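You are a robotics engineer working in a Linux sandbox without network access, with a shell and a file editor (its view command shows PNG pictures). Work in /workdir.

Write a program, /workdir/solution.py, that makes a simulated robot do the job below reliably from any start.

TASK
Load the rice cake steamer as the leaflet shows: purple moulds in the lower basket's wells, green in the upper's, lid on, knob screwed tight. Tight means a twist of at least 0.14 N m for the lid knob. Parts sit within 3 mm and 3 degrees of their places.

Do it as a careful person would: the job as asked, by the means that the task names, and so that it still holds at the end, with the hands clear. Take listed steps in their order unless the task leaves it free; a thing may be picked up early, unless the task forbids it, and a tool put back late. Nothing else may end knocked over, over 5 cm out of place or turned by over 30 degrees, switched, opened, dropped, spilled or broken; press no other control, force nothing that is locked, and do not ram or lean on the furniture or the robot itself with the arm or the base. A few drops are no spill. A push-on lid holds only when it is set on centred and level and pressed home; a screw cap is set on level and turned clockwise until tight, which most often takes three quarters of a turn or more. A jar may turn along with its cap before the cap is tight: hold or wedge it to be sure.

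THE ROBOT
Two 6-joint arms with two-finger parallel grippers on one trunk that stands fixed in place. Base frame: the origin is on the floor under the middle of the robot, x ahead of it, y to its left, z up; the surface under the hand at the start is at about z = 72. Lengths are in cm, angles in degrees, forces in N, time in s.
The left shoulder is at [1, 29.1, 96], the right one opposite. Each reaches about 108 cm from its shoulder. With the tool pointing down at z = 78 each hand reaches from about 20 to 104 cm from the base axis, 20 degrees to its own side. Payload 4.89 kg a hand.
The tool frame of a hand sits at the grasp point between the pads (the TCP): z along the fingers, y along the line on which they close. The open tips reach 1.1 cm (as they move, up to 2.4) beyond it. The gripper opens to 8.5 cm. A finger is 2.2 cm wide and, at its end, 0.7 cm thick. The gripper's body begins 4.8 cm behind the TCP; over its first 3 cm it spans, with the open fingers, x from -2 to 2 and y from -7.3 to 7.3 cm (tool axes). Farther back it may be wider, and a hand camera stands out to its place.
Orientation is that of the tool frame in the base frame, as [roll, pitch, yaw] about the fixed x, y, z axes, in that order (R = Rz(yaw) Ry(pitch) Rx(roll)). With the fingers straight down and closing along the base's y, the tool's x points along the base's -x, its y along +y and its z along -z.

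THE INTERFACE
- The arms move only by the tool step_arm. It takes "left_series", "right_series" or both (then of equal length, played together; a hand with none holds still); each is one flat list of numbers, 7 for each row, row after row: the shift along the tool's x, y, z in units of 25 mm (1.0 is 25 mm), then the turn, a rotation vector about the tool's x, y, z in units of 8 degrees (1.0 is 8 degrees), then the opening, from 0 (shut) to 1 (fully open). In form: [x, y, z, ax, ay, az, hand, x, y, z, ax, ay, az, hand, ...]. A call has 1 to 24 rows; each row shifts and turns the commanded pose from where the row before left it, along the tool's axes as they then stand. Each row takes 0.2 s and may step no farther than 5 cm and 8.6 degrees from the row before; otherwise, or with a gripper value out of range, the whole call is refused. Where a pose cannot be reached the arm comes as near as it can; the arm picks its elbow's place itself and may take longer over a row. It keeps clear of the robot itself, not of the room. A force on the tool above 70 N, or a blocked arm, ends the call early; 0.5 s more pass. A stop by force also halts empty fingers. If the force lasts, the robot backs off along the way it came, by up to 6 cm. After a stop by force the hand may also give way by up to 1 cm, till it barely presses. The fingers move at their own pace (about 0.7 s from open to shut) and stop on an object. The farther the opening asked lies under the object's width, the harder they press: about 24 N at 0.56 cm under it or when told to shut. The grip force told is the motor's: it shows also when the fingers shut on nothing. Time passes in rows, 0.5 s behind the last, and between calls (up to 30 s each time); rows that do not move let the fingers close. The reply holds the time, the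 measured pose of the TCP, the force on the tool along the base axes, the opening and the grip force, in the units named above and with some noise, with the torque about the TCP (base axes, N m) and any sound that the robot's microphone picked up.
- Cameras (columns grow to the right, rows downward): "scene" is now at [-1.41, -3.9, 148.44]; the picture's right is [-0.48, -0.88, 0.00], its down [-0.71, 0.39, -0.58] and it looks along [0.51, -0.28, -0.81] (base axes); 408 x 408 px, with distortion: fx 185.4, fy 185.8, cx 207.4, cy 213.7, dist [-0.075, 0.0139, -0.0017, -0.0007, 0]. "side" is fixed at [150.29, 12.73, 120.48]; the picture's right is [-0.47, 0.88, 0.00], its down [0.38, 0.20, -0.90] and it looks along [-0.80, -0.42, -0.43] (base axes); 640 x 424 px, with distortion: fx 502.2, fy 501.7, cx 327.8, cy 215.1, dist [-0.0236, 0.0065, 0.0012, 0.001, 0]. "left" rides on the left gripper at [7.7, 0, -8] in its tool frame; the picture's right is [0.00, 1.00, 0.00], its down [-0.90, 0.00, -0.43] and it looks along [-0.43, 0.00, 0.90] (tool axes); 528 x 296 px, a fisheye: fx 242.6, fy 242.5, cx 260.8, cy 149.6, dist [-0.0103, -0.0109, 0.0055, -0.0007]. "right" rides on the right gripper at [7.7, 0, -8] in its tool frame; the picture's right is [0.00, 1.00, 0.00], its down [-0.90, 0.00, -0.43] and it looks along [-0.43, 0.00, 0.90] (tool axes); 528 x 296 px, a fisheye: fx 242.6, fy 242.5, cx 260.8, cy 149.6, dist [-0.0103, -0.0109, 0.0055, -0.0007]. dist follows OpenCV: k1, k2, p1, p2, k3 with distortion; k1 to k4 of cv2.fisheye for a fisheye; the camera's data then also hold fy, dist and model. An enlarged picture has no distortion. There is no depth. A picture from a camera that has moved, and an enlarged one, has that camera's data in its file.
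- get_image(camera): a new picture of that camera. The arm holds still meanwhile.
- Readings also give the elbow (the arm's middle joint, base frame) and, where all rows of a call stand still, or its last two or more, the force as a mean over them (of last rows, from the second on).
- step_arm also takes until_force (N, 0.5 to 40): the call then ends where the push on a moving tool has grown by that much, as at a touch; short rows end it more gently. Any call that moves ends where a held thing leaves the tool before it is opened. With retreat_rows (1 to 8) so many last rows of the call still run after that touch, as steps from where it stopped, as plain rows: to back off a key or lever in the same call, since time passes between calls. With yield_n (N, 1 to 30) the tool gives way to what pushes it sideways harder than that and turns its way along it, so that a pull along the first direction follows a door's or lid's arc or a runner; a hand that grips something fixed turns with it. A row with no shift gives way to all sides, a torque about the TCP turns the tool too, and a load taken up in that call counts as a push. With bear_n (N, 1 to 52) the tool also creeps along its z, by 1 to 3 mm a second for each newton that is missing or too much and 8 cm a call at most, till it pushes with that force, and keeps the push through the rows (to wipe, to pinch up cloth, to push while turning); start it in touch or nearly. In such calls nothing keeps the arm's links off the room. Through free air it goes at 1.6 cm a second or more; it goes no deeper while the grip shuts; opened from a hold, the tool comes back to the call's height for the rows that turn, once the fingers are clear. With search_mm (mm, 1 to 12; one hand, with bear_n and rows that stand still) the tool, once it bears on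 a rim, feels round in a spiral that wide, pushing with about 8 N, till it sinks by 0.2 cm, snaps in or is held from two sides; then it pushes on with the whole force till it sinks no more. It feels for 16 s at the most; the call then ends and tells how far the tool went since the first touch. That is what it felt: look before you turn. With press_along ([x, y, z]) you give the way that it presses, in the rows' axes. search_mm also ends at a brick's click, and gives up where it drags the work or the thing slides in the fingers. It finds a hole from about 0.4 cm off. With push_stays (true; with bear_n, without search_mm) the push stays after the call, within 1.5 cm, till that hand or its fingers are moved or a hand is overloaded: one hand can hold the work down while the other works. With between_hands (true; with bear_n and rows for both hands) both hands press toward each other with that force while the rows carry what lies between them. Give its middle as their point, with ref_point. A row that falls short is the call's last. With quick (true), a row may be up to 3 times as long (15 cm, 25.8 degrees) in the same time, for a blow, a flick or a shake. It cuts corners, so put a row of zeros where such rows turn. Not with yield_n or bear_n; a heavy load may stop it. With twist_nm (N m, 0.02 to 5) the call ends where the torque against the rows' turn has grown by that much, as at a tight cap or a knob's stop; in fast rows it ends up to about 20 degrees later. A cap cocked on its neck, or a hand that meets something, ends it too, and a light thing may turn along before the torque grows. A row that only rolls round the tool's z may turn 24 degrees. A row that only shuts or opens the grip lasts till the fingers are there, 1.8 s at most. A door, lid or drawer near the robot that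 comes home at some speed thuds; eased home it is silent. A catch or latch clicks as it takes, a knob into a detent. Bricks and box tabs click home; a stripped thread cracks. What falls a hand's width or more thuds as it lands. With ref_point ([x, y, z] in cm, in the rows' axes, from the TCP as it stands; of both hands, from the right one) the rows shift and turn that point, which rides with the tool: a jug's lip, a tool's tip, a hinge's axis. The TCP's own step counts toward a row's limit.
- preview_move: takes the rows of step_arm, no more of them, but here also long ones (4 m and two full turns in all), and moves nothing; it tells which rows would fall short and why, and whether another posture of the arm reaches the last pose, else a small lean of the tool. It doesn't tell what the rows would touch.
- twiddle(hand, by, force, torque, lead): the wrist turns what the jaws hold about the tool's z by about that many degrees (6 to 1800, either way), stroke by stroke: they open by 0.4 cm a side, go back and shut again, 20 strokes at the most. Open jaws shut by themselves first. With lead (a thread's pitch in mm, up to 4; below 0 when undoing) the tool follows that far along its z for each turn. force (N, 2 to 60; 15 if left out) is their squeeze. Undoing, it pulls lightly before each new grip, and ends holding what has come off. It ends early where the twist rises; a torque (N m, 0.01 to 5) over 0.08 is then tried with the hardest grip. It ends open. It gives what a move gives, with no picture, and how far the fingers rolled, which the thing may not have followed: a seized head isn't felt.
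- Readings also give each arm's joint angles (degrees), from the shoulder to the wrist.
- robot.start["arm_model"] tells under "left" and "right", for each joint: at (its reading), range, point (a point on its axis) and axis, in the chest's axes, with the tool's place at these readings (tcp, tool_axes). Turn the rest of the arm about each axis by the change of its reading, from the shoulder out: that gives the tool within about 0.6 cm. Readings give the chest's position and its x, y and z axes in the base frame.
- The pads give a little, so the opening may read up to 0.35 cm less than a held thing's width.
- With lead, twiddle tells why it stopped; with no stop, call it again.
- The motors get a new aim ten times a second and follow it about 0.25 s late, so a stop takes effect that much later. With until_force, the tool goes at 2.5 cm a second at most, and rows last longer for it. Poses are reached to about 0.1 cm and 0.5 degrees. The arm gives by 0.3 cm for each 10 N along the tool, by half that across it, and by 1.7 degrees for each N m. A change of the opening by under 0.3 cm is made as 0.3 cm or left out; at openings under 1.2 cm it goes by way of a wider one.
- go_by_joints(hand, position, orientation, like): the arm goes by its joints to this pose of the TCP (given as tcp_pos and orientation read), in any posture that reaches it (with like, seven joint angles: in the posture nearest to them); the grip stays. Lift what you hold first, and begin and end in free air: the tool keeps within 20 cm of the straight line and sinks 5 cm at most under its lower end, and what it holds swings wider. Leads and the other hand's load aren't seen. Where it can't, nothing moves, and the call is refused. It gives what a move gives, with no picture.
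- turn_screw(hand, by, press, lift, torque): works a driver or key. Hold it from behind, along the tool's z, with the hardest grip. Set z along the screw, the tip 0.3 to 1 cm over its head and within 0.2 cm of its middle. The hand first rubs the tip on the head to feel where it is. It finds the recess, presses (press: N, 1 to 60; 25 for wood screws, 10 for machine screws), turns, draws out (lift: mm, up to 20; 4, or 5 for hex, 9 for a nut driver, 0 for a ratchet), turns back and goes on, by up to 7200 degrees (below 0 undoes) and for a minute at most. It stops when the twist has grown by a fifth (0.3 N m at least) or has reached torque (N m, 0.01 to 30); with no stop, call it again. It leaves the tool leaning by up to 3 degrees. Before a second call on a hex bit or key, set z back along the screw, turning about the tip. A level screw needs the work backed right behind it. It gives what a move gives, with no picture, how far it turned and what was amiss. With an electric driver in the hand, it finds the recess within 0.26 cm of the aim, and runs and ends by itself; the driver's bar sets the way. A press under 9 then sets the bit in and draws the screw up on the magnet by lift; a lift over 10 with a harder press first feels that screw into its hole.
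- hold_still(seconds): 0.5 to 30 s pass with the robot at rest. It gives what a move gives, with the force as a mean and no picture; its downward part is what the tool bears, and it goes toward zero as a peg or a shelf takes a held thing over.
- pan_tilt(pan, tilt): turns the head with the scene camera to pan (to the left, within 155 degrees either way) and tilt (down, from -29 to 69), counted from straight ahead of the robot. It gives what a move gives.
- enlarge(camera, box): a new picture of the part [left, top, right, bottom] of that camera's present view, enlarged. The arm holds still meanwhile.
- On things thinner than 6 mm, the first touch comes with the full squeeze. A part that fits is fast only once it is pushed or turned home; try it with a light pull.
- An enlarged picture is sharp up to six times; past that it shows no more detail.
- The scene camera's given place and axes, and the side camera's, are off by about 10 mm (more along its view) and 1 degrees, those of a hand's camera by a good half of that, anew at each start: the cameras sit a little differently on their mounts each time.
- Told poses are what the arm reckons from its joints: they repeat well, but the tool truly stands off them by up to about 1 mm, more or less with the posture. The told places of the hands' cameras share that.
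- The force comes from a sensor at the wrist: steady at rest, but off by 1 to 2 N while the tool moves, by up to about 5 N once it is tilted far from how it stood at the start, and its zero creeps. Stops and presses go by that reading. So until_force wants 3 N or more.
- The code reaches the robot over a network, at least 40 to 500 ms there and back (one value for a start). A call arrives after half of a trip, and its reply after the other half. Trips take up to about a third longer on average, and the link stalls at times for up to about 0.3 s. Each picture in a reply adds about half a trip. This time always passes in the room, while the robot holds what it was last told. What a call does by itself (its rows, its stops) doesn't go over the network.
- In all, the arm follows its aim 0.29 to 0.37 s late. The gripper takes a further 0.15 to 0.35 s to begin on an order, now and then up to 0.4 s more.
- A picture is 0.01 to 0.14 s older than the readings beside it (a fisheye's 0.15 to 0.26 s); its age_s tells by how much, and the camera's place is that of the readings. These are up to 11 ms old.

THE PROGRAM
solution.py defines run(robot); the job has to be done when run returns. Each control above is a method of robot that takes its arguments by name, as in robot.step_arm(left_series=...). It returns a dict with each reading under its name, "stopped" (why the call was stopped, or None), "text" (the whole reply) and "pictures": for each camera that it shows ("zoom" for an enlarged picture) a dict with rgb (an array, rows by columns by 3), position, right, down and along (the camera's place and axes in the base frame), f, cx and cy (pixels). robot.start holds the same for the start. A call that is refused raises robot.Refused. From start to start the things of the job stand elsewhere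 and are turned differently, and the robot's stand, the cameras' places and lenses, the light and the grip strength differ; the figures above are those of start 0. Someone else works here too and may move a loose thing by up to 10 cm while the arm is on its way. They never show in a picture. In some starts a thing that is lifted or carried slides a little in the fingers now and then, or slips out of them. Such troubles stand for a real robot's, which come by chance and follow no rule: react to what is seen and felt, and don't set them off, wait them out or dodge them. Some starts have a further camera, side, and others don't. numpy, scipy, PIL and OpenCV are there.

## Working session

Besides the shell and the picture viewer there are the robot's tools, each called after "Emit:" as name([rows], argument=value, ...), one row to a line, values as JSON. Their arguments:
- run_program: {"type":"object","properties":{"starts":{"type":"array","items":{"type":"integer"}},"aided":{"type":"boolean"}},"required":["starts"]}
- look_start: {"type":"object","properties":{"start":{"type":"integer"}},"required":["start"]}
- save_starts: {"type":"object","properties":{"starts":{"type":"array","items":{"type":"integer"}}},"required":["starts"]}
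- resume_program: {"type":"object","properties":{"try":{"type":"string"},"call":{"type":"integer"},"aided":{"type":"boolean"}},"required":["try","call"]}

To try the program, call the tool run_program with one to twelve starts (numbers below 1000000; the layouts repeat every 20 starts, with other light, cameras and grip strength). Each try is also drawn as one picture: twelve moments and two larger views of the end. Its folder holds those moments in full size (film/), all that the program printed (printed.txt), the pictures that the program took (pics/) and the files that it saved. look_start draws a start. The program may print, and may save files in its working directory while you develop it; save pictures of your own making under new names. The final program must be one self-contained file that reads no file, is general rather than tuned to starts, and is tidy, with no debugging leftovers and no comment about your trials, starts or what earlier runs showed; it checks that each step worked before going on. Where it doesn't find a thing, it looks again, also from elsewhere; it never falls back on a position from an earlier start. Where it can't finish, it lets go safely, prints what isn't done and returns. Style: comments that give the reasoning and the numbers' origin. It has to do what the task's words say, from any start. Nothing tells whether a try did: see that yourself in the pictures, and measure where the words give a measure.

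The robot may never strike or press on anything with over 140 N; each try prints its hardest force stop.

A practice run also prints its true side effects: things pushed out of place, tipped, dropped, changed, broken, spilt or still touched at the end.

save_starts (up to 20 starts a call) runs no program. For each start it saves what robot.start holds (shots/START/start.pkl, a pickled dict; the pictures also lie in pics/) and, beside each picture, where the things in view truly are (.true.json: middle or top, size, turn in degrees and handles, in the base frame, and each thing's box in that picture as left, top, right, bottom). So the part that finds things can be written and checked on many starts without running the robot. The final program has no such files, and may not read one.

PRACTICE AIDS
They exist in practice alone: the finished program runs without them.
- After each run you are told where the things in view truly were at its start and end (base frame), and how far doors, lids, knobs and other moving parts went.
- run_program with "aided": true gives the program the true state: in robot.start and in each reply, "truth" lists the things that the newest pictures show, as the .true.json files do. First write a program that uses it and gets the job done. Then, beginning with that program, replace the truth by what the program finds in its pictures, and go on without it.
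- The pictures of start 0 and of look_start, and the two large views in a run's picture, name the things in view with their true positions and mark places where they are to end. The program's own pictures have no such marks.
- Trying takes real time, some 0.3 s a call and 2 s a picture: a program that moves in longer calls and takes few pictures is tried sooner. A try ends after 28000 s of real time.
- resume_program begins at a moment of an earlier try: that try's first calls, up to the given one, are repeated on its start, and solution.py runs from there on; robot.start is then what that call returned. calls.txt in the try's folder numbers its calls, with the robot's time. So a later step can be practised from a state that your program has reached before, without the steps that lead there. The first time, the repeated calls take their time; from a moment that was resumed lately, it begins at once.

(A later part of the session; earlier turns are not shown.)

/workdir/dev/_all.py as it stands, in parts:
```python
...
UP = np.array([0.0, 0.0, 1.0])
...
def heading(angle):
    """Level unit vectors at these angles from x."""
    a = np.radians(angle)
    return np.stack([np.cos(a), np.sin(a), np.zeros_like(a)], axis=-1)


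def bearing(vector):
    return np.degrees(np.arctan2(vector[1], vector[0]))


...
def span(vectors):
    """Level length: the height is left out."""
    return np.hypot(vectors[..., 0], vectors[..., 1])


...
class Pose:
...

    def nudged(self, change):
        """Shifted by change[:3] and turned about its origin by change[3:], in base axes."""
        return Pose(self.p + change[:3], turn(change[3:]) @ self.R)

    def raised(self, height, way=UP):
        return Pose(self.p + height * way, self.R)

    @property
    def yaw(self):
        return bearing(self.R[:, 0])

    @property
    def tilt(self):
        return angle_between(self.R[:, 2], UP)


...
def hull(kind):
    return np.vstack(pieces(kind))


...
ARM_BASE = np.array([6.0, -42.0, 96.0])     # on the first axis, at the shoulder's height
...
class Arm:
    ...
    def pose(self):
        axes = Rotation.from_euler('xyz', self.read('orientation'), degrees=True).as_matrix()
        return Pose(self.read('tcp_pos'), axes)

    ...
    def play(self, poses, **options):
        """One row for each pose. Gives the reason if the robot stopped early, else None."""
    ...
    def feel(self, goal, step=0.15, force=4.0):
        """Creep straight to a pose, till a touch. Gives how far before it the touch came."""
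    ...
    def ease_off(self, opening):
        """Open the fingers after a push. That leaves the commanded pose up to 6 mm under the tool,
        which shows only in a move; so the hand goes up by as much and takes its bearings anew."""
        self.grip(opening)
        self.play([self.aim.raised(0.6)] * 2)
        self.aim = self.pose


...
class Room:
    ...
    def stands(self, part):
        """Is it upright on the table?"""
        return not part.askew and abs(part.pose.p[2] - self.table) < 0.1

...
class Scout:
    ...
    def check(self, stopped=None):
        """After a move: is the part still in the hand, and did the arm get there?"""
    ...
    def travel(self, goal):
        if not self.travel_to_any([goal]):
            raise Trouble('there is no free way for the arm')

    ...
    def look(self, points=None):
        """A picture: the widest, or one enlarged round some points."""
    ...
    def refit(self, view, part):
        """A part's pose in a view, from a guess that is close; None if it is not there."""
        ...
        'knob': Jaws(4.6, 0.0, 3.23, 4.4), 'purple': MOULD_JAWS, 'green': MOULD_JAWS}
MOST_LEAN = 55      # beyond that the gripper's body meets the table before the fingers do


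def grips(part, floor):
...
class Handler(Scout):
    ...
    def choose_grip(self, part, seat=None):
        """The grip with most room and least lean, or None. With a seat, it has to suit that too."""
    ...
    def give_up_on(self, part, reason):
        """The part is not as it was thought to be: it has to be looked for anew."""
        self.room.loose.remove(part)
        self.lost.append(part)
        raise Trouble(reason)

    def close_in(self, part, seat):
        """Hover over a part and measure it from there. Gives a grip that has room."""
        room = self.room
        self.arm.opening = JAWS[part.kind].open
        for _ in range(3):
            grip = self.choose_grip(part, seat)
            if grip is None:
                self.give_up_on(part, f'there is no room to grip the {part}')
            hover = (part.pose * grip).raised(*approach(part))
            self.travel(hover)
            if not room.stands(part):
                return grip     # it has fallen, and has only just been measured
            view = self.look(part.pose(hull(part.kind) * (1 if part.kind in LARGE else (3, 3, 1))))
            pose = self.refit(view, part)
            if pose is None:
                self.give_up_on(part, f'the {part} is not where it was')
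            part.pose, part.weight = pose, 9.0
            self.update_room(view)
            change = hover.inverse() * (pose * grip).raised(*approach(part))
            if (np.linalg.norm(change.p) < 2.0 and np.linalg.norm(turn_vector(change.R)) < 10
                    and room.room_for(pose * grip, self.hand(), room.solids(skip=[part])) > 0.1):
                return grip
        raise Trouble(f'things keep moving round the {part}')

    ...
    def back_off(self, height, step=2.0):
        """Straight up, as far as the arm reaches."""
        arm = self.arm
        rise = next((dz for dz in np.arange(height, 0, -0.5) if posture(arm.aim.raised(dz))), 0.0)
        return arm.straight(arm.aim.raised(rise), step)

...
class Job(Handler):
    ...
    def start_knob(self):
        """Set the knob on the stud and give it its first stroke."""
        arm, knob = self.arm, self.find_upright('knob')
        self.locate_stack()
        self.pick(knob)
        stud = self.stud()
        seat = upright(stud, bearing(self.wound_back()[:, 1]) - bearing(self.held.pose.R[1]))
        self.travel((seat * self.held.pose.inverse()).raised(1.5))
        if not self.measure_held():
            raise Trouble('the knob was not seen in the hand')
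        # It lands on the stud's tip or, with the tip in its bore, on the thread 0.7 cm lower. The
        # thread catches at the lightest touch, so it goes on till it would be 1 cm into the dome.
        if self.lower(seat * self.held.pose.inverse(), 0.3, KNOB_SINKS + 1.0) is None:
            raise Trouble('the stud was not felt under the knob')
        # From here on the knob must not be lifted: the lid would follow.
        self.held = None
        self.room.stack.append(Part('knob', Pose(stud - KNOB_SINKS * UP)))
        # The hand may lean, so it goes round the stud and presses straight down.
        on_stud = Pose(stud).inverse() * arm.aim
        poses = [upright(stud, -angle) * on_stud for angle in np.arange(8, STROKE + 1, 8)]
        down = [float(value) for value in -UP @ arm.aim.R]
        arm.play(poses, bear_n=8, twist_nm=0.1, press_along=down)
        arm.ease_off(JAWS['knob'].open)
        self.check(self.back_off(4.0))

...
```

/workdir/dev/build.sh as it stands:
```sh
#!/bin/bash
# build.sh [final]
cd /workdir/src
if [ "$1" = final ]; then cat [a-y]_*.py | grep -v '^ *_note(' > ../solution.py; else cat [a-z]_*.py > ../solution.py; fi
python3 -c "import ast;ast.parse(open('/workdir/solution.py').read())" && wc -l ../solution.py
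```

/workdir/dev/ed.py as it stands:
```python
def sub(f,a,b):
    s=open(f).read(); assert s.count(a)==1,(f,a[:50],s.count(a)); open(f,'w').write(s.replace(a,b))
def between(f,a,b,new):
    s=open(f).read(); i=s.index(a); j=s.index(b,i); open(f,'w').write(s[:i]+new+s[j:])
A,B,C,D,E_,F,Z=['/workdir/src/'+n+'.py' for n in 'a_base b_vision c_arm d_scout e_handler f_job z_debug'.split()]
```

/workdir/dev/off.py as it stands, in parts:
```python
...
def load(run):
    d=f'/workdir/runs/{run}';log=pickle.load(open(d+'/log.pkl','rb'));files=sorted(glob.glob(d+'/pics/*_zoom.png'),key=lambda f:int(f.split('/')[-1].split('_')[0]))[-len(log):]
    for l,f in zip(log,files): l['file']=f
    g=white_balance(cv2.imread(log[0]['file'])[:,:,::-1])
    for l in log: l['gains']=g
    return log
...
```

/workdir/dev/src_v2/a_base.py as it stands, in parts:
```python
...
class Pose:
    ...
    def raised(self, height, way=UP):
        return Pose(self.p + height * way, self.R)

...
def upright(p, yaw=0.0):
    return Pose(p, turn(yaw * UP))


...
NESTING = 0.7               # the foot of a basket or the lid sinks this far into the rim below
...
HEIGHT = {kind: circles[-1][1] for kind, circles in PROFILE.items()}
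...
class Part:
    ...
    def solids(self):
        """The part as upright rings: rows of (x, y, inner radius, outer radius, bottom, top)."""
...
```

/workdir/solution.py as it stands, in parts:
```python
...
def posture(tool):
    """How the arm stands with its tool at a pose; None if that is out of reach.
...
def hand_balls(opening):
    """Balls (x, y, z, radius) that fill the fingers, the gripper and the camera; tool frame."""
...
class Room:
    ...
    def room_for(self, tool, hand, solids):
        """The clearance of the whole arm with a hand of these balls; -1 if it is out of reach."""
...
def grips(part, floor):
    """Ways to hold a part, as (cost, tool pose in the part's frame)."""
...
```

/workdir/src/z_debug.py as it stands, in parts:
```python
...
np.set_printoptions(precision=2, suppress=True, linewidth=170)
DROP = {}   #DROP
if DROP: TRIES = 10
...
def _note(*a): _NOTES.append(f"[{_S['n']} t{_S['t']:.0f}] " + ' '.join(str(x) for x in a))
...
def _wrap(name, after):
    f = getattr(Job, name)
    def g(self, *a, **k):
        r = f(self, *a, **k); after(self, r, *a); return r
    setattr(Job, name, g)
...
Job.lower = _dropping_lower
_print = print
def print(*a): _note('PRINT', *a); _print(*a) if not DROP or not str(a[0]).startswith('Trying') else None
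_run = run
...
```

```bash
cd /workdir && cat > dev/lidmap.py <<'E'
import sys; sys.path.insert(0,'.')
import numpy as np
from solution import *
def mk(pot, n):
    room=Room(); room.table=72.0
    room.leaflet=upright((pot[0],pot[1]-11.45,72.0),0)
    P=Part('pot',upright((pot[0],pot[1],72.0),0)); room.stack=[P]
    z=72+HEIGHT['pot']-NESTING
    for i in range(n):
        room.stack.append(Part('basket',upright((pot[0],pot[1],z),0))); z+=HEIGHT['basket']-NESTING
    return room
hand=hand_balls(2.0)
def best(room,xy,full=False):
    lid=Part('lid',upright((*xy,72.0)))
    S=room.solids(); out=(-9,None)
    for cost,g in grips(lid,72):
        t=lid.pose*g
        if posture(t) is None or posture(t.raised(5)) is None: continue
        gap=min(room.room_for(t.raised(h),hand,S) for h in (0,2,5))
        if gap>out[0]: out=(gap,cost*6,t)
        if gap>1.4: break
    return out
if __name__=='__main__':
  for pot,n in (((72,-27.7),2),((72,-27.7),1),((72,-32.7),2),((72,-32.7),1)):
    room=mk(pot,n); print(pot,n)
    ys=np.arange(-4,-36,-2.0); print('    ',' '.join(f'{y:5.0f}' for y in ys))
    for x in range(100,118,2):
        print(f'{x:4d}',' '.join((lambda g: '    .' if g==-9 else f'{g:5.1f}')(best(room,(x,y))[0]) for y in ys))
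E
time python3 dev/lidmap.py; grep -n "def solids" -A22 src/a_base.py
```

```text
(72, -27.7) 2
        -4    -6    -8   -10   -12   -14   -16   -18   -20   -22   -24   -26   -28   -30   -32   -34
 100   2.8   3.9   3.9   5.0   5.1   5.2   6.5   6.4   6.6   6.9   6.8   5.9   4.9   3.3   2.3   2.0
 102   1.5   1.4   2.8   2.6   3.7   3.9   5.4   5.3   5.5   5.7   4.1   5.0   4.3   2.7   2.0   1.7
 104  -1.3  -0.1   0.7   1.6   2.7   3.0   2.6   4.1   3.9   4.2   4.4   1.5   3.2   1.6   2.4   2.4
 106  -5.0  -3.2  -1.4  -0.4   0.7   1.5   1.5   1.5   2.8   2.6   2.8   2.5   2.9   2.5   1.5   0.9
 108     .     .  -5.9  -4.0  -2.2  -1.1  -0.9   0.2   0.2  -0.2   0.1  -0.3   1.4  -0.0   0.7   0.7
 110     .     .     .     .     .  -5.1  -3.1  -2.5  -2.9  -2.8  -2.4  -2.4  -1.3  -2.4  -2.8  -1.5
 112     .     .     .     .     .     .     .     .     .     .  -6.0  -6.4  -8.0  -6.1  -7.8     .
 114     .     .     .     .     .     .     .     .     .     .     .     .     .     .     .     .
 116     .     .     .     .     .     .     .     .     .     .     .     .     .     .     .     .
(72, -27.7) 1
        -4    -6    -8   -10   -12   -14   -16   -18   -20   -22   -24   -26   -28   -30   -32   -34
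 100   6.8   8.0   8.0   8.9   8.9   8.9   8.8   8.8   8.8   8.5   6.8   5.9   4.9   3.3   2.3   2.0
 102   5.3   5.3   6.8   6.6   7.8   8.0   7.9   7.8   8.5   8.0   4.1   5.0   4.3   2.7   2.0   1.7
 104   2.4   3.9   3.7   5.1   6.7   6.7   6.7   6.6   5.2   7.3   6.8   1.5   3.2   1.6   2.4   2.4
 106  -1.0   0.8   2.5   2.1   4.0   5.5   5.1   4.7   4.2   2.6   5.7   4.1   4.1   2.5   2.5   2.8
 108     .     .  -2.1  -0.3   1.0   2.3   1.9   3.6   1.9   2.1   3.5   3.2   2.0   2.1   2.4   0.8
 110     .     .     .     .     .  -1.6  -0.8   0.6  -0.4  -0.4   0.8   0.3   1.1   0.7  -0.3  -1.5
 112     .     .     .     .     .     .     .     .     .     .  -6.0  -6.4  -8.0  -6.1  -7.8     .
 114     .     .     .     .     .     .     .     .     .     .     .     .     .     .     .     .
 116     .     .     .     .     .     .     .     .     .     .     .     .     .     .     .     .
(72, -32.7) 2
        -4    -6    -8   -10   -12   -14   -16   -18   -20   -22   -24   -26   -28   -30   -32   -34
 100   3.7   4.2   4.5   5.1   5.2   5.3   6.2   6.3   6.4   6.6   7.4   7.7   7.8   7.8   6.8   5.2
 102   1.7   2.1   2.8   3.0   4.0   4.1   5.1   5.3   5.2   5.4   6.7   6.6   6.7   6.8   6.5   4.9
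 104  -1.2   0.0   0.4   1.5   2.6   2.7   2.7   4.1   4.4   4.1   4.2   5.8   5.6   5.5   5.6   4.0
 106  -4.5  -3.1  -1.5  -0.9   0.1   1.3   1.5   1.7   3.0   3.4   2.9   3.1   4.4   3.0   3.1   3.7
 108     .     .  -5.5  -4.4  -2.7  -1.6  -0.8   0.3   1.0   0.9   2.2   1.9   1.8   1.2   2.1   2.0
 110     .     .     .     .     .  -5.5  -4.3  -2.8  -2.3  -1.8  -0.6  -0.9   0.7   0.3  -1.3  -0.3
 112     .     .     .     .     .     .     .     .     .     .  -3.4  -2.8  -3.6  -1.9  -3.3  -4.9
 114     .     .     .     .     .     .     .     .     .     .     .     .     .     .     .     .
 116     .     .     .     .     .     .     .     .     .     .     .     .     .     .     .     .
(72, -32.7) 1
        -4    -6    -8   -10   -12   -14   -16   -18   -20   -22   -24   -26   -28   -30   -32   -34
 100   7.6   8.2   8.4   8.9   8.9   8.9   8.8   8.8   8.8   8.8   8.8   8.8   8.8   7.8   6.8   5.2
 102   5.6   6.1   6.9   7.0   8.0   8.1   8.9   8.9   8.9   8.9   8.5   8.8   8.8   7.2   6.5   4.9
 104   2.6   4.0   4.4   5.5   6.6   6.8   6.8   8.1   8.3   8.1   8.3   6.0   7.6   6.0   5.6   4.0
 106  -0.8   0.8   2.4   2.6   3.9   5.3   5.5   5.6   7.1   7.0   6.9   7.1   4.6   3.0   5.3   5.3
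 108     .     .  -2.6  -0.7   1.0   2.3   2.5   4.2   4.3   3.9   4.3   2.7   5.7   4.4   5.1   3.5
 110     .     .     .     .     .  -2.5  -0.6   1.3   1.4   0.9   2.0   1.1   1.9   1.4   1.5   2.7
 112     .     .     .     .     .     .     .     .     .     .  -2.1  -2.0  -3.6  -1.7  -3.3  -4.9
 114     .     .     .     .     .     .     .     .     .     .     .     .     .     .     .     .
 116     .     .     .     .     .     .     .     .     .     .     .     .     .     .     .     .
229:    def solids(self):
230-        """The part as upright rings: rows of (x, y, inner radius, outer radius, bottom, top)."""
231-        if self.askew:
232-            return np.array([[x, y, 0, 0.3, z - 0.3, z + 0.3] for x, y, z in self.points])
233-        radius, height = RADIUS[self.kind], HEIGHT[self.kind]
234-        rings = [(0, 0, 0, radius, 0, height)]
235-        if self.kind == 'lid':
236-            rings = [(0, 0, 0, radius, 0, 1.5), (0, 0, 0, 6.5, 0, DOME_TOP),
237-                     (0, 0, 0, 0.3, 0, height)]
238-        elif self.kind in PANS:
239-            rings = [(0, 0, radius - PAN_WALL, radius, 0, height),
240-                     (0, 0, 0, radius, 0, FLOOR + WELL_DEPTH)]
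241-            rings += [(x, y, 0, 1.2, 0, height - HANDLE_DROP)
242-                      for x in (-9.3, 9.3) for y in (-1.1, 1.1)]
243-        rings = np.array(rings, float)
244-        rings[:, :2] = self.pose(rings[:, :3] * (1, 1, 0))[:, :2]
245-        rings[:, 4:] += self.pose.p[2]
246-        return rings
real	0m20.232s
user	0m20.331s
sys	0m0.044s
```

View /workdir/runs/054_start615/film.png

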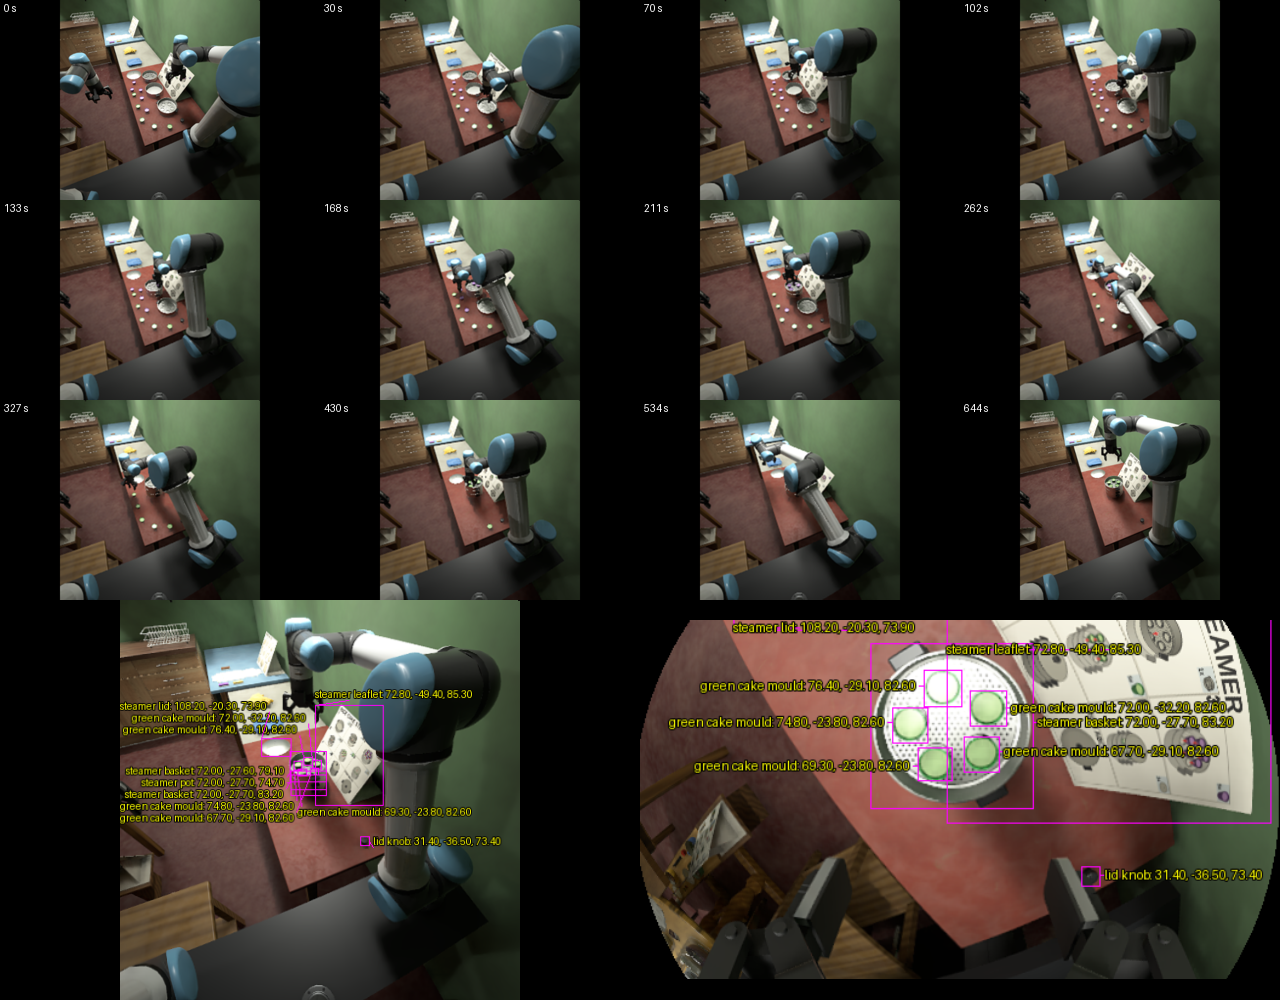

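```bash
cd /workdir && python3 - <<'E'
import json,glob,numpy as np
for f in sorted(glob.glob('runs/054_start615/pics/*_zoom.json')):
    n=int(f[-13:-10]); d=json.load(open(f)); p=d.get('position'); r=d.get('right')
    if p[0]>84: print(f[-13:], np.round(p,1), round(float(np.degrees(np.arctan2(r[1],r[0])))), np.round(d['along'],2))
E
grep -l "room to grip the lid" runs/*/printed.txt runs/*/notes.txt 2>/dev/null
echo; grep -H "tracked lid" runs/*/notes.txt | cut -c1-200 | tail -40
```

```text
038_zoom.json [ 87.  -38.9  92.4] -178 [-0.01  0.43 -0.9 ]
060_zoom.json [ 95.8 -18.6  92. ] -150 [-0.22  0.37 -0.9 ]
078_zoom.json [ 84.6 -14.6  92. ] -160 [-0.15  0.4  -0.9 ]
086_zoom.json [ 84.1 -30.5  95.6] -100 [-0.43  0.07 -0.9 ]
087_zoom.json [ 84.2 -30.5  95.6] -100 [-0.43  0.07 -0.9 ]
155_zoom.json [108.2 -15.   93.6] -70 [ 0.17  0.06 -0.98]
157_zoom.json [108.  -15.2  93.6] -70 [ 0.23  0.09 -0.97]
172_zoom.json [ 91.8 -20.6 109.1] -60 [ 0.07  0.04 -1.  ]
176_zoom.json [ 89.3 -32.9 106.3] 150 [ 0.33  0.56 -0.76]
178_zoom.json [ 89.3 -32.8 106.3] 150 [ 0.33  0.56 -0.76]
293_zoom.json [102.8 -12.1  92.4] -40 [-0.11 -0.13 -0.99]
298_zoom.json [ 94.9 -23.8 109.2] -30 [ 0.03  0.07 -1.  ]
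300_zoom.json [ 99.2 -25.5 110.1] -60 [ 0.07  0.04 -1.  ]
302_zoom.json [ 84.6  -7.4 100.4] 60 [ 0.71 -0.41 -0.57]
304_zoom.json [ 84.6 -33.8 100.4] 120 [ 0.72  0.41 -0.57]
306_zoom.json [ 91.4 -11.3 106.4] -120 [ 0.29 -0.17 -0.94]
313_zoom.json [100.9 -16.2 109.1] -120 [ 0.07 -0.03 -1.  ]
315_zoom.json [ 91.6 -10.8 106.5] -120 [ 0.29 -0.17 -0.94]
317_zoom.json [ 85.  -33.2 100.5] 120 [ 0.71  0.41 -0.57]
319_zoom.json [ 84.9  -6.8 100.3] 60 [ 0.71 -0.41 -0.57]
321_zoom.json [ 99.5 -24.8 110.1] -60 [ 0.06  0.04 -1.  ]
327_zoom.json [100.8 -24.5 109.2] -60 [ 0.07  0.04 -1.  ]
329_zoom.json [ 99.4 -25.3 110.1] -60 [ 0.07  0.04 -1.  ]
332_zoom.json [ 84.9  -7.4 100.4] 60 [ 0.71 -0.41 -0.57]
334_zoom.json [ 84.9 -33.8 100.4] 120 [ 0.72  0.41 -0.56]
336_zoom.json [ 91.7 -11.2 106.3] -120 [ 0.28 -0.17 -0.94]
342_zoom.json [100.9 -16.  109.2] -120 [ 0.07 -0.04 -1.  ]
344_zoom.json [ 91.7 -10.7 106.4] -120 [ 0.29 -0.17 -0.94]
346_zoom.json [ 85.  -33.2 100.4] 120 [ 0.71  0.42 -0.56]
348_zoom.json [ 84.8  -6.8 100.3] 60 [ 0.72 -0.41 -0.56]
351_zoom.json [ 99.5 -24.8 110. ] -60 [ 0.07  0.04 -1.  ]
357_zoom.json [100.9 -24.5 109.1] -60 [ 0.07  0.04 -1.  ]
359_zoom.json [ 99.5 -25.4 110.1] -60 [ 0.07  0.04 -1.  ]
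361_zoom.json [ 84.9  -7.4 100.4] 60 [ 0.72 -0.41 -0.57]
363_zoom.json [ 84.9 -33.8 100.4] 120 [ 0.71  0.41 -0.57]
365_zoom.json [ 91.8 -11.3 106.4] -120 [ 0.29 -0.17 -0.94]
372_zoom.json [101.  -16.1 109.1] -120 [ 0.06 -0.04 -1.  ]
374_zoom.json [ 91.7 -10.7 106.4] -120 [ 0.29 -0.17 -0.94]
376_zoom.json [ 85.  -33.3 100.4] 120 [ 0.71  0.42 -0.57]
378_zoom.json [ 84.9  -6.8 100.4] 60 [ 0.71 -0.41 -0.57]
380_zoom.json [ 99.5 -24.8 110.1] -60 [ 0.07  0.04 -1.  ]
386_zoom.json [100.9 -24.5 109.2] -60 [ 0.07  0.04 -1.  ]
388_zoom.json [ 99.5 -25.4 110.1] -60 [ 0.07  0.04 -1.  ]
391_zoom.json [ 85.   -7.4 100.4] 60 [ 0.71 -0.41 -0.57]
393_zoom.json [ 84.9 -33.8 100.3] 120 [ 0.72  0.41 -0.56]
395_zoom.json [ 91.7 -11.2 106.4] -120 [ 0.29 -0.17 -0.94]
runs/022_start8/printed.txt
runs/040_start244/printed.txt
runs/054_start615/printed.txt
runs/022_start8/notes.txt
runs/040_start244/notes.txt
runs/044_start321/notes.txt

runs/043_start242/notes.txt:[150 t322] tracked lid [ 98.33 -19.23  73.97] -> [(array([ 98.22, -19.24,  73.96]), 'err [0.02 0.06 0.06] tilt 0.0/0')] 8
runs/043_start247/notes.txt:[266 t487] tracked lid [ 71.95 -32.68  86.89] -> [(array([ 71.93, -32.74,  86.98]), 'err [-0.07  0.06  0.18] tilt 0.0/0')] 2
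runs/044_start321/notes.txt:[264 t492] tracked lid [101.08 -23.09  73.99] -> [(array([101.01, -23.13,  73.96]), 'err [0.01 0.07 0.06] tilt 0.0/0')] 8
runs/044_start321/notes.txt:[450 t830] tracked lid [ 74.78 -27.29  95.06] -> [] 1
runs/044_start321/notes.txt:[467 t861] tracked lid [ 68.61 -24.78  88.81] -> [(array([ 76.36, -24.98,  79.99]), 'err [-0.94 -2.18 -0.51] tilt 102.0/75')] 2
runs/044_start321/notes.txt:[484 t888] tracked lid [ 76.36 -24.98  79.99] -> [(array([ 69.98, -22.06,  94.82]), 'err [-7.32  0.74 14.32] tilt 40.3/75')] 2
runs/044_start321/notes.txt:[507 t936] tracked lid [ 69.98 -22.06  94.82] -> [(array([ 77.37, -22.52,  80.55]), 'err [0.07 0.28 0.05] tilt 72.9/75')] 2
runs/044_start321/notes.txt:[531 t983] tracked lid [ 81.98 -16.14  74.2 ] -> [(array([ 82.05, -16.16,  73.96]), 'err [0.05 0.04 0.06] tilt 0.0/0')] 2
runs/044_start323/notes.txt:[270 t531] tracked lid [100.19 -19.33  73.95] -> [(array([100.17, -19.39,  73.93]), 'err [ 0.07 -0.09  0.03] tilt 0.0/0')] 8
runs/044_start323/notes.txt:[449 t879] tracked lid [ 71.82 -32.69  95.01] -> [(array([ 77.43, -21.64,  80.06]), 'err [ 0.13 -0.04 -0.14] tilt 65.2/65')] 2
runs/044_start323/notes.txt:[472 t922] tracked lid [ 80.11 -15.32  73.87] -> [(array([ 80.06, -15.38,  73.93]), 'err [ 0.06 -0.08  0.03] tilt 0.0/0')] 2
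runs/044_start324/notes.txt:[437 t931] tracked lid [ 77.02 -30.92  96.06] -> [(array([ 99.18, -22.05,  76.33]), 'err [ 0.58 -0.35  2.43] tilt 16.6/163')] 2
runs/044_start324/notes.txt:[452 t963] tracked lid [ 99.18 -22.05  76.33] -> [(array([ 99.21, -22.03,  76.32]), 'err [ 0.61 -0.33  2.42] tilt 16.8/163')] 2
runs/044_start324/notes.txt:[468 t999] tracked lid [ 99.21 -22.03  76.32] -> [(array([ 99.19, -22.04,  76.37]), 'err [ 0.59 -0.34  2.47] tilt 16.7/163')] 2
runs/044_start324/notes.txt:[483 t1030] tracked lid [ 99.19 -22.04  76.37] -> [(array([ 99.21, -22.03,  76.34]), 'err [ 0.61 -0.33  2.44] tilt 16.8/163')] 2
runs/044_start324/notes.txt:[499 t1067] tracked lid [ 99.21 -22.03  76.34] -> [(array([ 99.19, -22.03,  76.31]), 'err [ 0.59 -0.33  2.41] tilt 16.9/163')] 2
runs/044_start324/notes.txt:[514 t1098] tracked lid [ 99.19 -22.03  76.31] -> [(array([ 99.19, -22.02,  76.37]), 'err [ 0.59 -0.32  2.47] tilt 16.8/163')] 2
runs/044_start324/notes.txt:[530 t1135] tracked lid [ 99.19 -22.02  76.37] -> [(array([ 99.2 , -22.04,  76.34]), 'err [ 0.6  -0.34  2.44] tilt 16.7/163')] 2
runs/044_start324/notes.txt:[545 t1166] tracked lid [ 99.2  -22.04  76.34] -> [(array([ 99.2 , -22.02,  76.33]), 'err [ 0.6  -0.32  2.43] tilt 17.0/163')] 2
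runs/044_start324/notes.txt:[561 t1204] tracked lid [ 99.2  -22.02  76.33] -> [(array([ 99.19, -22.03,  76.35]), 'err [ 0.59 -0.33  2.45] tilt 16.7/163')] 2
runs/044_start325/notes.txt:[385 t698] tracked lid [ 76.07 -24.63  95.07] -> [(array([ 78.24, -20.44,  80.  ]), 'err [ 0.04 -0.04 -0.  ] tilt 59.8/60')] 2
runs/044_start325/notes.txt:[409 t746] tracked lid [ 80.3  -15.32  73.96] -> [(array([ 80.25, -15.3 ,  74.03]), 'err [-0.05 -0.    0.13] tilt 0.0/0')] 2
runs/047_start421/notes.txt:[184 t335] tracked lid [101.01 -23.04  73.95] -> [(array([100.96, -23.02,  73.97]), 'err [-0.04  0.08  0.07] tilt 0.0/0')] 8
runs/047_start422/notes.txt:[160 t295] tracked lid [100.28 -19.35  73.97] -> [(array([100.15, -19.41,  73.98]), 'err [-0.05 -0.11  0.08] tilt 0.0/0')] 8
runs/047_start423/notes.txt:[179 t358] tracked lid [100.08 -18.71  74.03] -> [(array([100.06, -18.66,  74.04]), 'err [-0.04 -0.06  0.14] tilt 0.0/0')] 8
runs/048_start415/notes.txt:[183 t379] tracked lid [ 99.29 -15.29  73.97] -> [(array([ 99.13, -15.31,  73.98]), 'err [-0.17 -0.01  0.08] tilt 0.0/0')] 8
runs/048_start421/notes.txt:[154 t281] tracked lid [109.18 -19.96  78.48] -> [(array([109.17, -20.22,  73.97]), 'err [-0.03  0.08  0.07] tilt 0.0/0')] 8
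runs/048_start421/notes.txt:[178 t326] tracked lid [100.96 -21.96  73.97] -> [(array([100.83, -21.96,  73.97]), 'err [-0.07  0.04  0.07] tilt 0.0/0')] 8
runs/048_start423/notes.txt:[158 t297] tracked lid [100.04 -18.24  73.98] -> [(array([ 99.9 , -18.24,  73.98]), 'err [ 0.   -0.14  0.08] tilt 0.0/0')] 8
runs/049_start501/notes.txt:[150 t294] tracked lid [101.08 -23.44  73.88] -> [(array([100.97, -23.5 ,  73.89]), '')] 8
runs/049_start502/notes.txt:[150 t298] tracked lid [100.32 -20.3   73.92] -> [(array([100.24, -20.37,  73.91]), '')] 8
runs/049_start502/notes.txt:[272 t517] tracked lid [ 87.5  -18.01  82.85] -> [(array([ 94.39, -19.15,  73.91]), '')] 2
runs/049_start503/notes.txt:[150 t298] tracked lid [100.08 -19.16  73.96] -> [(array([100.05, -19.21,  73.94]), '')] 8
runs/049_start506/notes.txt:[150 t343] tracked lid [100.77 -21.32  74.  ] -> [(array([100.68, -21.36,  73.98]), '')] 8
runs/049_start509/notes.txt:[150 t320] tracked lid [ 99.52 -16.29  74.01] -> [(array([ 99.42, -16.31,  74.01]), '')] 8
runs/050_start515/notes.txt:[151 t288] tracked lid [ 99.33 -15.25  73.99] -> [(array([ 99.19, -15.21,  73.97]), '')] 8
runs/050_start518/notes.txt:[166 t327] tracked lid [ 99.8  -17.29  73.98] -> [(array([ 99.71, -17.33,  73.97]), '')] 8
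runs/050_start519/notes.txt:[150 t306] tracked lid [101.19 -23.45  73.97] -> [(array([101.13, -23.55,  73.98]), '')] 8
runs/050_start535/notes.txt:[150 t274] tracked lid [ 99.31 -15.26  73.93] -> [(array([ 99.12, -15.3 ,  73.93]), '')] 8
runs/050_start555/notes.txt:[150 t304] tracked lid [ 99.31 -15.31  73.95] -> [(array([ 99.2 , -15.41,  73.95]), '')] 8
```

```bash
cd /workdir && sed -n 138,160p src/a_base.py; grep -n "def find\b\|def find(" -A40 src/d_scout.py; grep -n "def travel" -A22 src/d_scout.py; grep -n "def check" -A22 src/d_scout.py; sed -n 276,310p src/e_handler.py
```

```text
# Circles (radius, height) on each part's surface, from the foot up.
UNDERSIDE = ((2.6, 0.0), (5.3, 0.0), (8.0, 0.0), (PAN_RADIUS, NESTING))
MOULD = ((1.3, 0.0), (1.95, 2.6), (1.95, 2.8))
PROFILE = {'pot': (*UNDERSIDE, (PAN_RADIUS, 5.4)), 'basket': (*UNDERSIDE, (PAN_RADIUS, 4.8)),
           'lid': (*UNDERSIDE, (8.55, 0.95), (6.0, 1.85), (3.0, 2.5), (0.3, 3.9)),
           'knob': ((1.05, 0.0), (1.05, 1.1), (1.62, 1.55), (1.62, 2.45), (1.1, 2.7)),
           'purple': MOULD, 'green': MOULD}
RADIUS = {kind: max(radius for radius, _ in circles) for kind, circles in PROFILE.items()}
HEIGHT = {kind: circles[-1][1] for kind, circles in PROFILE.items()}


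def steam_holes():
    """A hexagonal grid on the basket's floor, out to 7.2 cm, that keeps 2.3 cm from the wells."""
    holes = np.array([[(i + j % 2 / 2) * ROW_PITCH * 2 / 3 ** 0.5, j * ROW_PITCH, FLOOR]
                      for i, j in product(range(-12, 13), repeat=2)])
    return holes[(span(holes) < 7.2) & (span(holes[:, None] - WELLS).min(axis=1) > 2.28)]


HOLES = steam_holes()

# A circle on a part that shows as an edge, where `cue` rises (sign 1) or falls (-1) outward.
# It shows only where the line of sight passes inside or outside the listed (radius, height)s.
Edge = namedtuple('Edge', 'radius height cue sign inside outside', defaults=((), ()))
391:    def find(self, kind):
392-        """A loose part of this kind: one that has fallen if there is any, else the farthest.
393-
394-        There is only one lid and one knob, so of those the surest sighting is taken.
395-        """
396-        def rank(part):
397-            merit = part.weight if kind in ('lid', 'knob') else span(part.pose.p - ARM_BASE)
398-            return not self.room.stands(part), merit
399-
400-        views = (view for offset in SWEEPS for view in self.sweep(offset))
401-        while True:
402-            while self.lost:
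403-                self.track_down(self.lost.pop())
404-            parts = [part for part in self.room.loose if part.kind == kind]
405-            if parts:
406-                return max(parts, key=rank)
407-            view = next(views, None)
408-            if view is None:
409-                raise Trouble(f'no {name(kind)} was found')
410-            self.lost += [Part(kind, Pose(middle)) for middle, _ in self.strays(view, kind)[:2]]
52:    def travel_to_any(self, goals):
53-        """Go to the first of some poses that there is a free way to. Gives that pose, or None."""
54-        for goal in islice(goals, 12):
55-            way = self.room.route(self.arm.aim, goal, self.hand(), self.held and self.held.pose)
56-            if way:
57-                self.check(self.arm.move(way))
58-                return goal
59-        return None
60-
61:    def travel(self, goal):
62-        if not self.travel_to_any([goal]):
63-            raise Trouble('there is no free way for the arm')
64-
65-    def turning_cost(self, tool):
66-        """In half turns. The last joint has ends, so it may have to go the long way round."""
67-        now, then = posture(self.arm.aim), posture(tool)
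68-        roll = abs(then.roll - now.roll) if now and then else 0.0
69-        return max(np.linalg.norm(turn_vector(tool.R @ self.arm.aim.R.T)), roll) / 180
70-
71-    def look(self, points=None):
72-        """A picture: the widest, or one enlarged round some points."""
73-        box = WIDE
74-        if points is not None:
75-            q = (self.arm.pose * self.lens_pose).inverse()(points)
76-            # In the fisheye, the distance from the middle grows with the angle.
77-            uv = q[:, :2] * (self.lens['f'] * np.arctan2(span(q), q[:, 2]) / span(q))[:, None]
78-            uv += (self.lens['cx'], self.lens['cy'])
79-            size = int(np.clip(np.ptp(uv, axis=0).max() + 30, 100, 296))
80-            corner = np.clip((uv.min(axis=0) + uv.max(axis=0) - size) / 2,
81-                             0, np.array(self.lens['rgb'].shape[1::-1]) - size)
82-            box = [int(v) for v in (*corner, *(corner + size))]
83-        picture = self.robot.enlarge(camera='right', box=box)['pictures']['zoom']
39:    def check(self, stopped=None):
40-        """After a move: is the part still in the hand, and did the arm get there?"""
41-        if self.held and abs(self.arm.width - self.held_width) > 0.3:
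42-            fallen = Part(self.held.kind, self.arm.pose * self.held.pose)
43-            if self.arm.width < max(self.held_width - 1.5, 0.2):
44-                self.lost.append(fallen)
45-                self.held, self.dropped = None, True
46-                raise Trouble(f'the {fallen} slipped from the fingers')
47-            self.held_width = self.arm.width
48-            raise Trouble(f'the {fallen} has shifted in the fingers')
49-        if stopped:
50-            raise Trouble(f'the arm stopped ({stopped})')
51-
52-    def travel_to_any(self, goals):
53-        """Go to the first of some poses that there is a free way to. Gives that pose, or None."""
54-        for goal in islice(goals, 12):
55-            way = self.room.route(self.arm.aim, goal, self.hand(), self.held and self.held.pose)
56-            if way:
57-                self.check(self.arm.move(way))
58-                return goal
59-        return None
60-
61-    def travel(self, goal):
        raise Trouble(f'the {name(kind)} could not be stood up')

    def clear_hand(self):
        """After trouble: put down what is held, or open the fingers, and lift the hand."""
        if self.held:
            self.check(self.back_off(5.0))
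            self.set_down(self.arm.aim.p)
        else:
            self.arm.grip(max(self.arm.width + 1.2, 2.0))
            self.back_off(8.0)
```

```bash
cd /workdir && python3 - <<'E'
import json,cv2,numpy as np
ims=[]
for n in (157,178,293,300):
    f=f'runs/054_start615/pics/{n}_zoom'
    im=cv2.resize(cv2.imread(f+'.png'),(400,400)); d=json.load(open(f+'.json'))
    h,w=cv2.imread(f+'.png').shape[:2]
    P,R,D,A=[np.array(d[k]) for k in('position','right','down','along')]
    for p,c in (((107.6,-15.2,74.7),(255,0,0)),((99.3,-15.3,74.7),(0,255,0)),((108.2,-20.3,74.7),(0,0,255))):
        q=np.array(p)-P; u=d['f']*q@R/(q@A)+d['cx']; v=d['f']*q@D/(q@A)+d['cy']
        cv2.circle(im,(int(u*400/w),int(v*400/h)),6,c,2)
    cv2.putText(im,str(n),(5,20),0,0.7,(0,255,255),2); ims.append(im)
cv2.imwrite('dev/t615.png',np.hstack(ims))
E
grep -n "lid" runs/040_start244/notes.txt | cut -c1-190 | head -12; grep -n "lid" runs/022_start8/notes.txt | cut -c1-190 | head -8; grep -n "def track_down" -A42 src/d_scout.py; grep -n "def refit" -A24 src/d_scout.py;  sed -n 153,163p src/c_arm.py
```

```text
72:[227 t422] refit lid err [ 0.17 -0.14  0.18] tilt 0.0/0
73:[229 t424] refit lid err [ 0.16 -0.16  0.18] tilt 0.0/0
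74:[233 t432] PRINT Trying again: the fingers missed the lid.
75:[242 t450] tracked lid [107.36 -19.86  74.08] -> [(array([112.05, -18.09,  74.08]), 'err [ 0.05 -0.19  0.18] tilt 0.0/0')] 2
77:[244 t453] PRINT Trying again: there is no room to grip the lid.
78:[254 t479] tracked lid [112.05 -18.09  74.08] -> [(array([112.14, -18.11,  74.08]), 'err [ 0.14 -0.21  0.18] tilt 0.0/0')] 2
80:[256 t482] PRINT Trying again: there is no room to grip the lid.
81:[266 t508] tracked lid [112.14 -18.11  74.08] -> [(array([112.11, -18.1 ,  74.08]), 'err [ 0.11 -0.2   0.18] tilt 0.0/0')] 2
83:[268 t511] PRINT Trying again: there is no room to grip the lid.
84:[278 t539] tracked lid [112.11 -18.1   74.08] -> [(array([112.12, -18.08,  74.08]), 'err [ 0.12 -0.18  0.18] tilt 0.0/0')] 2
86:[280 t542] PRINT Trying again: there is no room to grip the lid.
87:[290 t568] tracked lid [112.12 -18.08  74.08] -> [(array([112.11, -18.07,  74.08]), 'err [ 0.11 -0.17  0.18] tilt 0.0/0')] 2
135:[448 t836] refit lid err [ 0.19 -0.04  0.06] tilt 0.0/0
136:[450 t837] refit lid err [ 0.18 -0.    0.06] tilt 0.0/0
137:[455 t847] picked lid [107.38 -19.7   72.01] err [ 0.18 -0.    0.06] tilt 0.0/0 [-2.93  0.    4.83] 36.2 0.55
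138:[458 t853] DROPPED lid 12 14 0 [ 74.62 -31.94  89.13]
139:[460 t856] PRINT Trying again: the lid slipped from the fingers.
141:[475 t885]   refine lid [ 83.92 -31.6   72.01] 0 -> [ 83.92 -31.6   72.01] 0.0 0.0
143:[475 t885]   refine lid [ 81.65 -31.69  79.03] 41 -> [ 78.79 -32.94  78.44] 28.3 0.0
144:[475 t885]   refine lid [ 81.65 -31.69  79.02] 41 -> [ 79.28 -32.43  77.24] 31.8 0.0
372:    def track_down(self, lost):
373-        """Look for a part round its last known place, and enter it in the room again."""
374-        room, views = self.room, []
375-        self.arm.opening = FULL_OPENING
376-        for distance in (32, 36, 42):
377-            views.append(self.look_at(np.r_[lost.middle[:2], room.table + 5], distance, 0, views))
378-            pose = self.lying_on_stack(views[-1], lost)
379-            if pose:
380-                break
381-            middle, _ = self.nearest_stray(views[-1], lost.kind, lost.middle, 0.8 * distance)
382-            if middle is not None:
383-                pose = self.measure_stray(lost.kind, middle)
384-                break
385-        if pose:
386-            room.loose.append(Part(lost.kind, pose, 9.0))
387-            room.loose[-1].tried = lost.tried
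388-        else:       # next to something grey, steel has no outline of its own, but its rim shows
389-            self.update_room(views[0])
390-
391-    def find(self, kind):
392-        """A loose part of this kind: one that has fallen if there is any, else the farthest.
393-
394-        There is only one lid and one knob, so of those the surest sighting is taken.
395-        """
396-        def rank(part):
397-            merit = part.weight if kind in ('lid', 'knob') else span(part.pose.p - ARM_BASE)
398-            return not self.room.stands(part), merit
399-
400-        views = (view for offset in SWEEPS for view in self.sweep(offset))
401-        while True:
402-            while self.lost:
403-                self.track_down(self.lost.pop())
404-            parts = [part for part in self.room.loose if part.kind == kind]
405-            if parts:
406-                return max(parts, key=rank)
407-            view = next(views, None)
408-            if view is None:
409-                raise Trouble(f'no {name(kind)} was found')
410-            self.lost += [Part(kind, Pose(middle)) for middle, _ in self.strays(view, kind)[:2]]
232:    def refit(self, view, part):
233-        """A part's pose in a view, from a guess that is close; None if it is not there."""
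234-        if part.kind == 'basket':
235-            pose, holes, _ = fit_holes(view, part.pose)
236-            return pose if len(holes) >= 30 else None
237-        reach = 1.5 if part.kind in LARGE else 0.7
238-        pose, support = fit_edges([view], part.kind, part.pose, ON_LEVEL, reach)
239-        if support < 0.55:
240-            return None
241-        if part.kind == 'pot':
242-            yaw = handle_yaw([view], pose)
243-            if yaw is None:
244-                return None
245-            # Of the handle line's two senses, the one whose odd well (+y) faces the leaflet.
246-            behind = self.room.leaflet.p - pose.p
247-            pose = upright(pose.p, yaw + 180 * (heading(yaw + 90) @ behind < 0))
248-        return pose
249-
250-    def shift_stack(self, pose):
251-        """The top part is seen at this pose; what lies under and in it has moved along."""
252-        top = self.top().pose
253-        change = upright(pose.p, pose.yaw) * upright(top.p, top.yaw).inverse()
254-        for part in self.room.stack:
255-            part.pose = change * part.pose
256-
    def feel(self, goal, step=0.15, force=4.0):
        """Creep straight to a pose, till a touch. Gives how far before it the touch came."""
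        back = self.aim.p - goal.p
        if not self.play(between(self.aim, goal, step), until_force=force):
            return None
        # The command stays on the rows' line, as far along as the tool got.
        back /= np.linalg.norm(back)
        left = (self.pose.p - goal.p) @ back
        self.aim = goal.raised(left, back)
        return left
```

View /workdir/dev/t615.png

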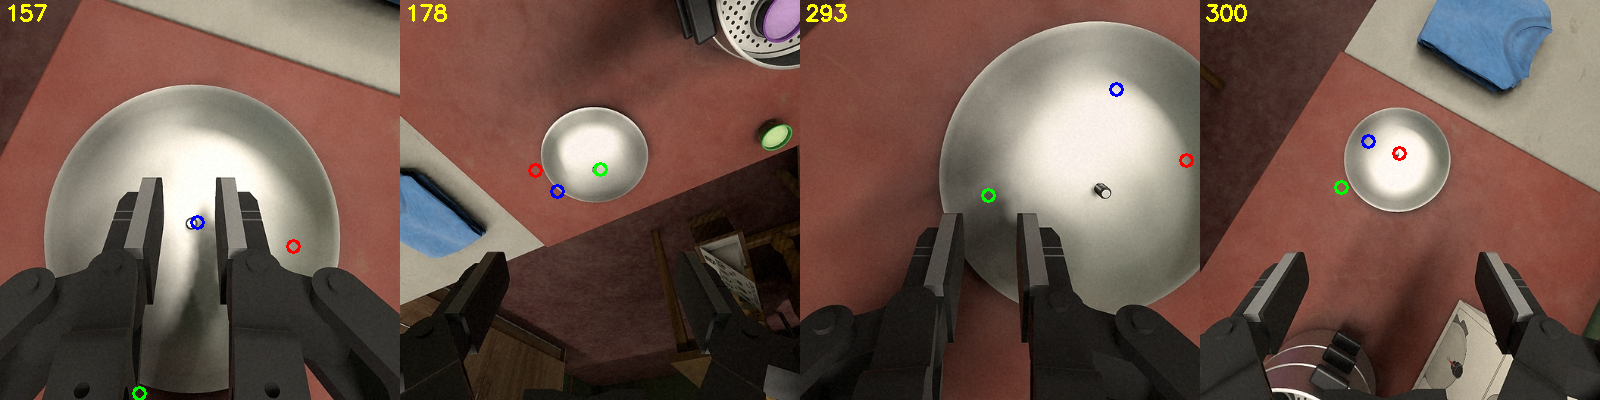

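```bash
cd /workdir && rm -rf dev/src_v3 && cp -r src dev/src_v3 && python3 - <<'E'
import sys
sys.path.insert(0,'dev')
from ed import *
sub(E_,'''    def close_in(self, part, seat):
''','''    def draw_nearer(self, lid):
        """Slide a lid whose stud is out of reach, with the fingertips pressed on its near side."""
        arm, room = self.arm, self.room
        inward = heading(bearing(ARM_BASE - lid.pose.p))
        # The hand comes down as on a lid that lay 6 cm nearer. That is inside the foot ring, so
        # the lid cannot tip; the dome is 1 cm lower there.
        spot = Part('lid', lid.pose.raised(6.0, inward).raised(-1.0))
        room.loose.remove(lid)
        grip = self.choose_grip(spot, spot.pose.raised(SLIDE, inward))
        room.loose.append(lid)
        if grip is None:
            return
        tool = spot.pose * grip
        self.travel(tool.raised(5.0))
        if (self.refit(self.look(lid.pose(hull('lid'))), lid) is None
                or arm.feel(tool.raised(-1.0), 0.3) is None):
            return
        slide = between(arm.aim, arm.aim.raised(SLIDE, inward), 0.4)
        arm.play(slide, bear_n=6, press_along=arm.downward)
        arm.ease_off(arm.opening)
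        self.check(self.back_off(6.0))
        lid.pose = lid.pose.raised(SLIDE, inward)

    def close_in(self, part, seat):
''')
sub(E_,'''            if grip is None:
                self.give_up_on(part, f'there is no room to grip the {part}')
''','''            if grip is None:
                if part.kind == 'lid' and room.stands(part):
                    self.draw_nearer(part)
                self.give_up_on(part, f'there was no room to grip the {part}')
''')
sub(E_,'''MOST_LEAN = 55      # beyond that the gripper's body meets the table before the fingers do
''','''MOST_LEAN = 55      # beyond that the gripper's body meets the table before the fingers do
SLIDE = 4.0         # a far lid is drawn this far at a time; after that the wrist nears the stack
''')
sub(C,'''    @property
    def width(self):
''','''    @property
    def downward(self):
        """Straight down in the tool's axes, for pressing with a hand that leans."""
        return [float(value) for value in -UP @ self.aim.R]

    @property
    def width(self):
''')
sub(F,'''        down = [float(value) for value in -UP @ arm.aim.R]
        arm.play(poses, bear_n=8, twist_nm=0.1, press_along=down)
''','''        arm.play(poses, bear_n=8, twist_nm=0.1, press_along=arm.downward)
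''')
sub(Z,'''_print = print
''','''if DROP.get('nofetch'): Job.fetch_lid = lambda s: None
_wrap('draw_nearer', lambda s, r, p: _note('drawn', p.pose.p, s.arm.pose.p))
_choose = Job.choose_grip
def _choose_grip(self, part, seat=None):
    if DROP.get('far') and part.kind == 'lid' and seat is None and span(part.pose.p - ARM_BASE) > DROP['far']: return None
    return _choose(self, part, seat)
Job.choose_grip = _choose_grip
_print = print
''')
sub(Z,"DROP = {}   #DROP","DROP = {'nofetch': 1, 'far': 99}   #DROP")
E
dev/build.sh; cat > dev/lidmap2.py <<'E'
import sys; sys.path.insert(0,'.'); sys.path.insert(0,'dev')
from lidmap import *
def ok(room,xy,slide):
    lid=Part('lid',upright((*xy,72.0))); inward=heading(bearing(ARM_BASE-lid.pose.p))
    spot=Part('lid',lid.pose.raised(6,inward).raised(-1)); S=room.solids(); b=-9
    for cost,g in grips(spot,72):
        t=spot.pose*g
        if posture(t) is None or posture(t.raised(5)) is None: continue
        b=max(b,min(room.room_for(q,hand,S) for q in (t,t.raised(2),t.raised(5),t.raised(slide,inward),t.raised(slide,inward).raised(4))))
        if b>1.4: break
    return b
for pot in ((72,-27.7),(72,-32.7)):
  for slide in (4,):
    room=mk(pot,2); print(pot,slide)
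    ys=np.arange(-4,-36,-3.0); print('    ',' '.join(f'{y:5.0f}' for y in ys))
    for x in range(106,120,2):
        print(f'{x:4d}',' '.join((lambda g: '    .' if g==-9 else f'{g:5.1f}')(ok(room,(x,y),slide)) for y in ys))
E
python3 dev/lidmap2.py
```

```text
2210 ../solution.py
(72, -27.7) 4
        -4    -7   -10   -13   -16   -19   -22   -25   -28   -31   -34
 106   2.3   2.2   3.5   3.6   4.8   5.1   4.6   4.9   3.4   1.8   1.6
 108   0.1   1.6   2.4   2.4   3.5   3.6   3.7   4.1   2.8   1.5   2.2
 110  -1.8  -1.7  -0.1   0.9   1.5   2.2   2.1   2.3   1.6   1.9   1.3
 112  -6.1  -3.1  -1.9  -1.7  -0.6   0.7   0.6   0.6   0.8   0.4  -0.2
 114     .  -6.6  -4.4  -4.0  -3.9  -2.0  -2.4  -2.6  -1.0  -2.5  -2.0
 116     .     .     .  -6.2  -6.2  -5.8  -5.4  -4.9  -2.2  -6.0  -4.0
 118     .     .     .     .     .     .     .  -8.5     .  -8.2     .
(72, -32.7) 4
        -4    -7   -10   -13   -16   -19   -22   -25   -28   -31   -34
 106   2.6   2.6   3.6   3.6   4.7   4.9   5.8   5.8   5.8   5.8   1.8
 108   0.9   1.5   2.3   2.5   3.7   3.6   3.9   5.0   5.0   5.1   3.8
 110  -1.7  -1.3   0.4   1.4   1.8   2.5   2.5   3.7   3.5   3.7   2.9
 112  -6.1  -3.2  -1.9  -0.9   0.0   1.2   1.2   1.2   2.1   0.9   1.2
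 114     .  -6.9  -4.8  -3.0  -2.9  -1.8  -1.6  -0.7  -0.7   0.1  -0.7
 116     .     .     .  -6.4  -5.3  -4.4  -5.0  -4.0  -1.9  -2.4  -3.7
 118     .     .     .     .     .     .     .  -6.2  -6.1  -4.7  -5.9
```

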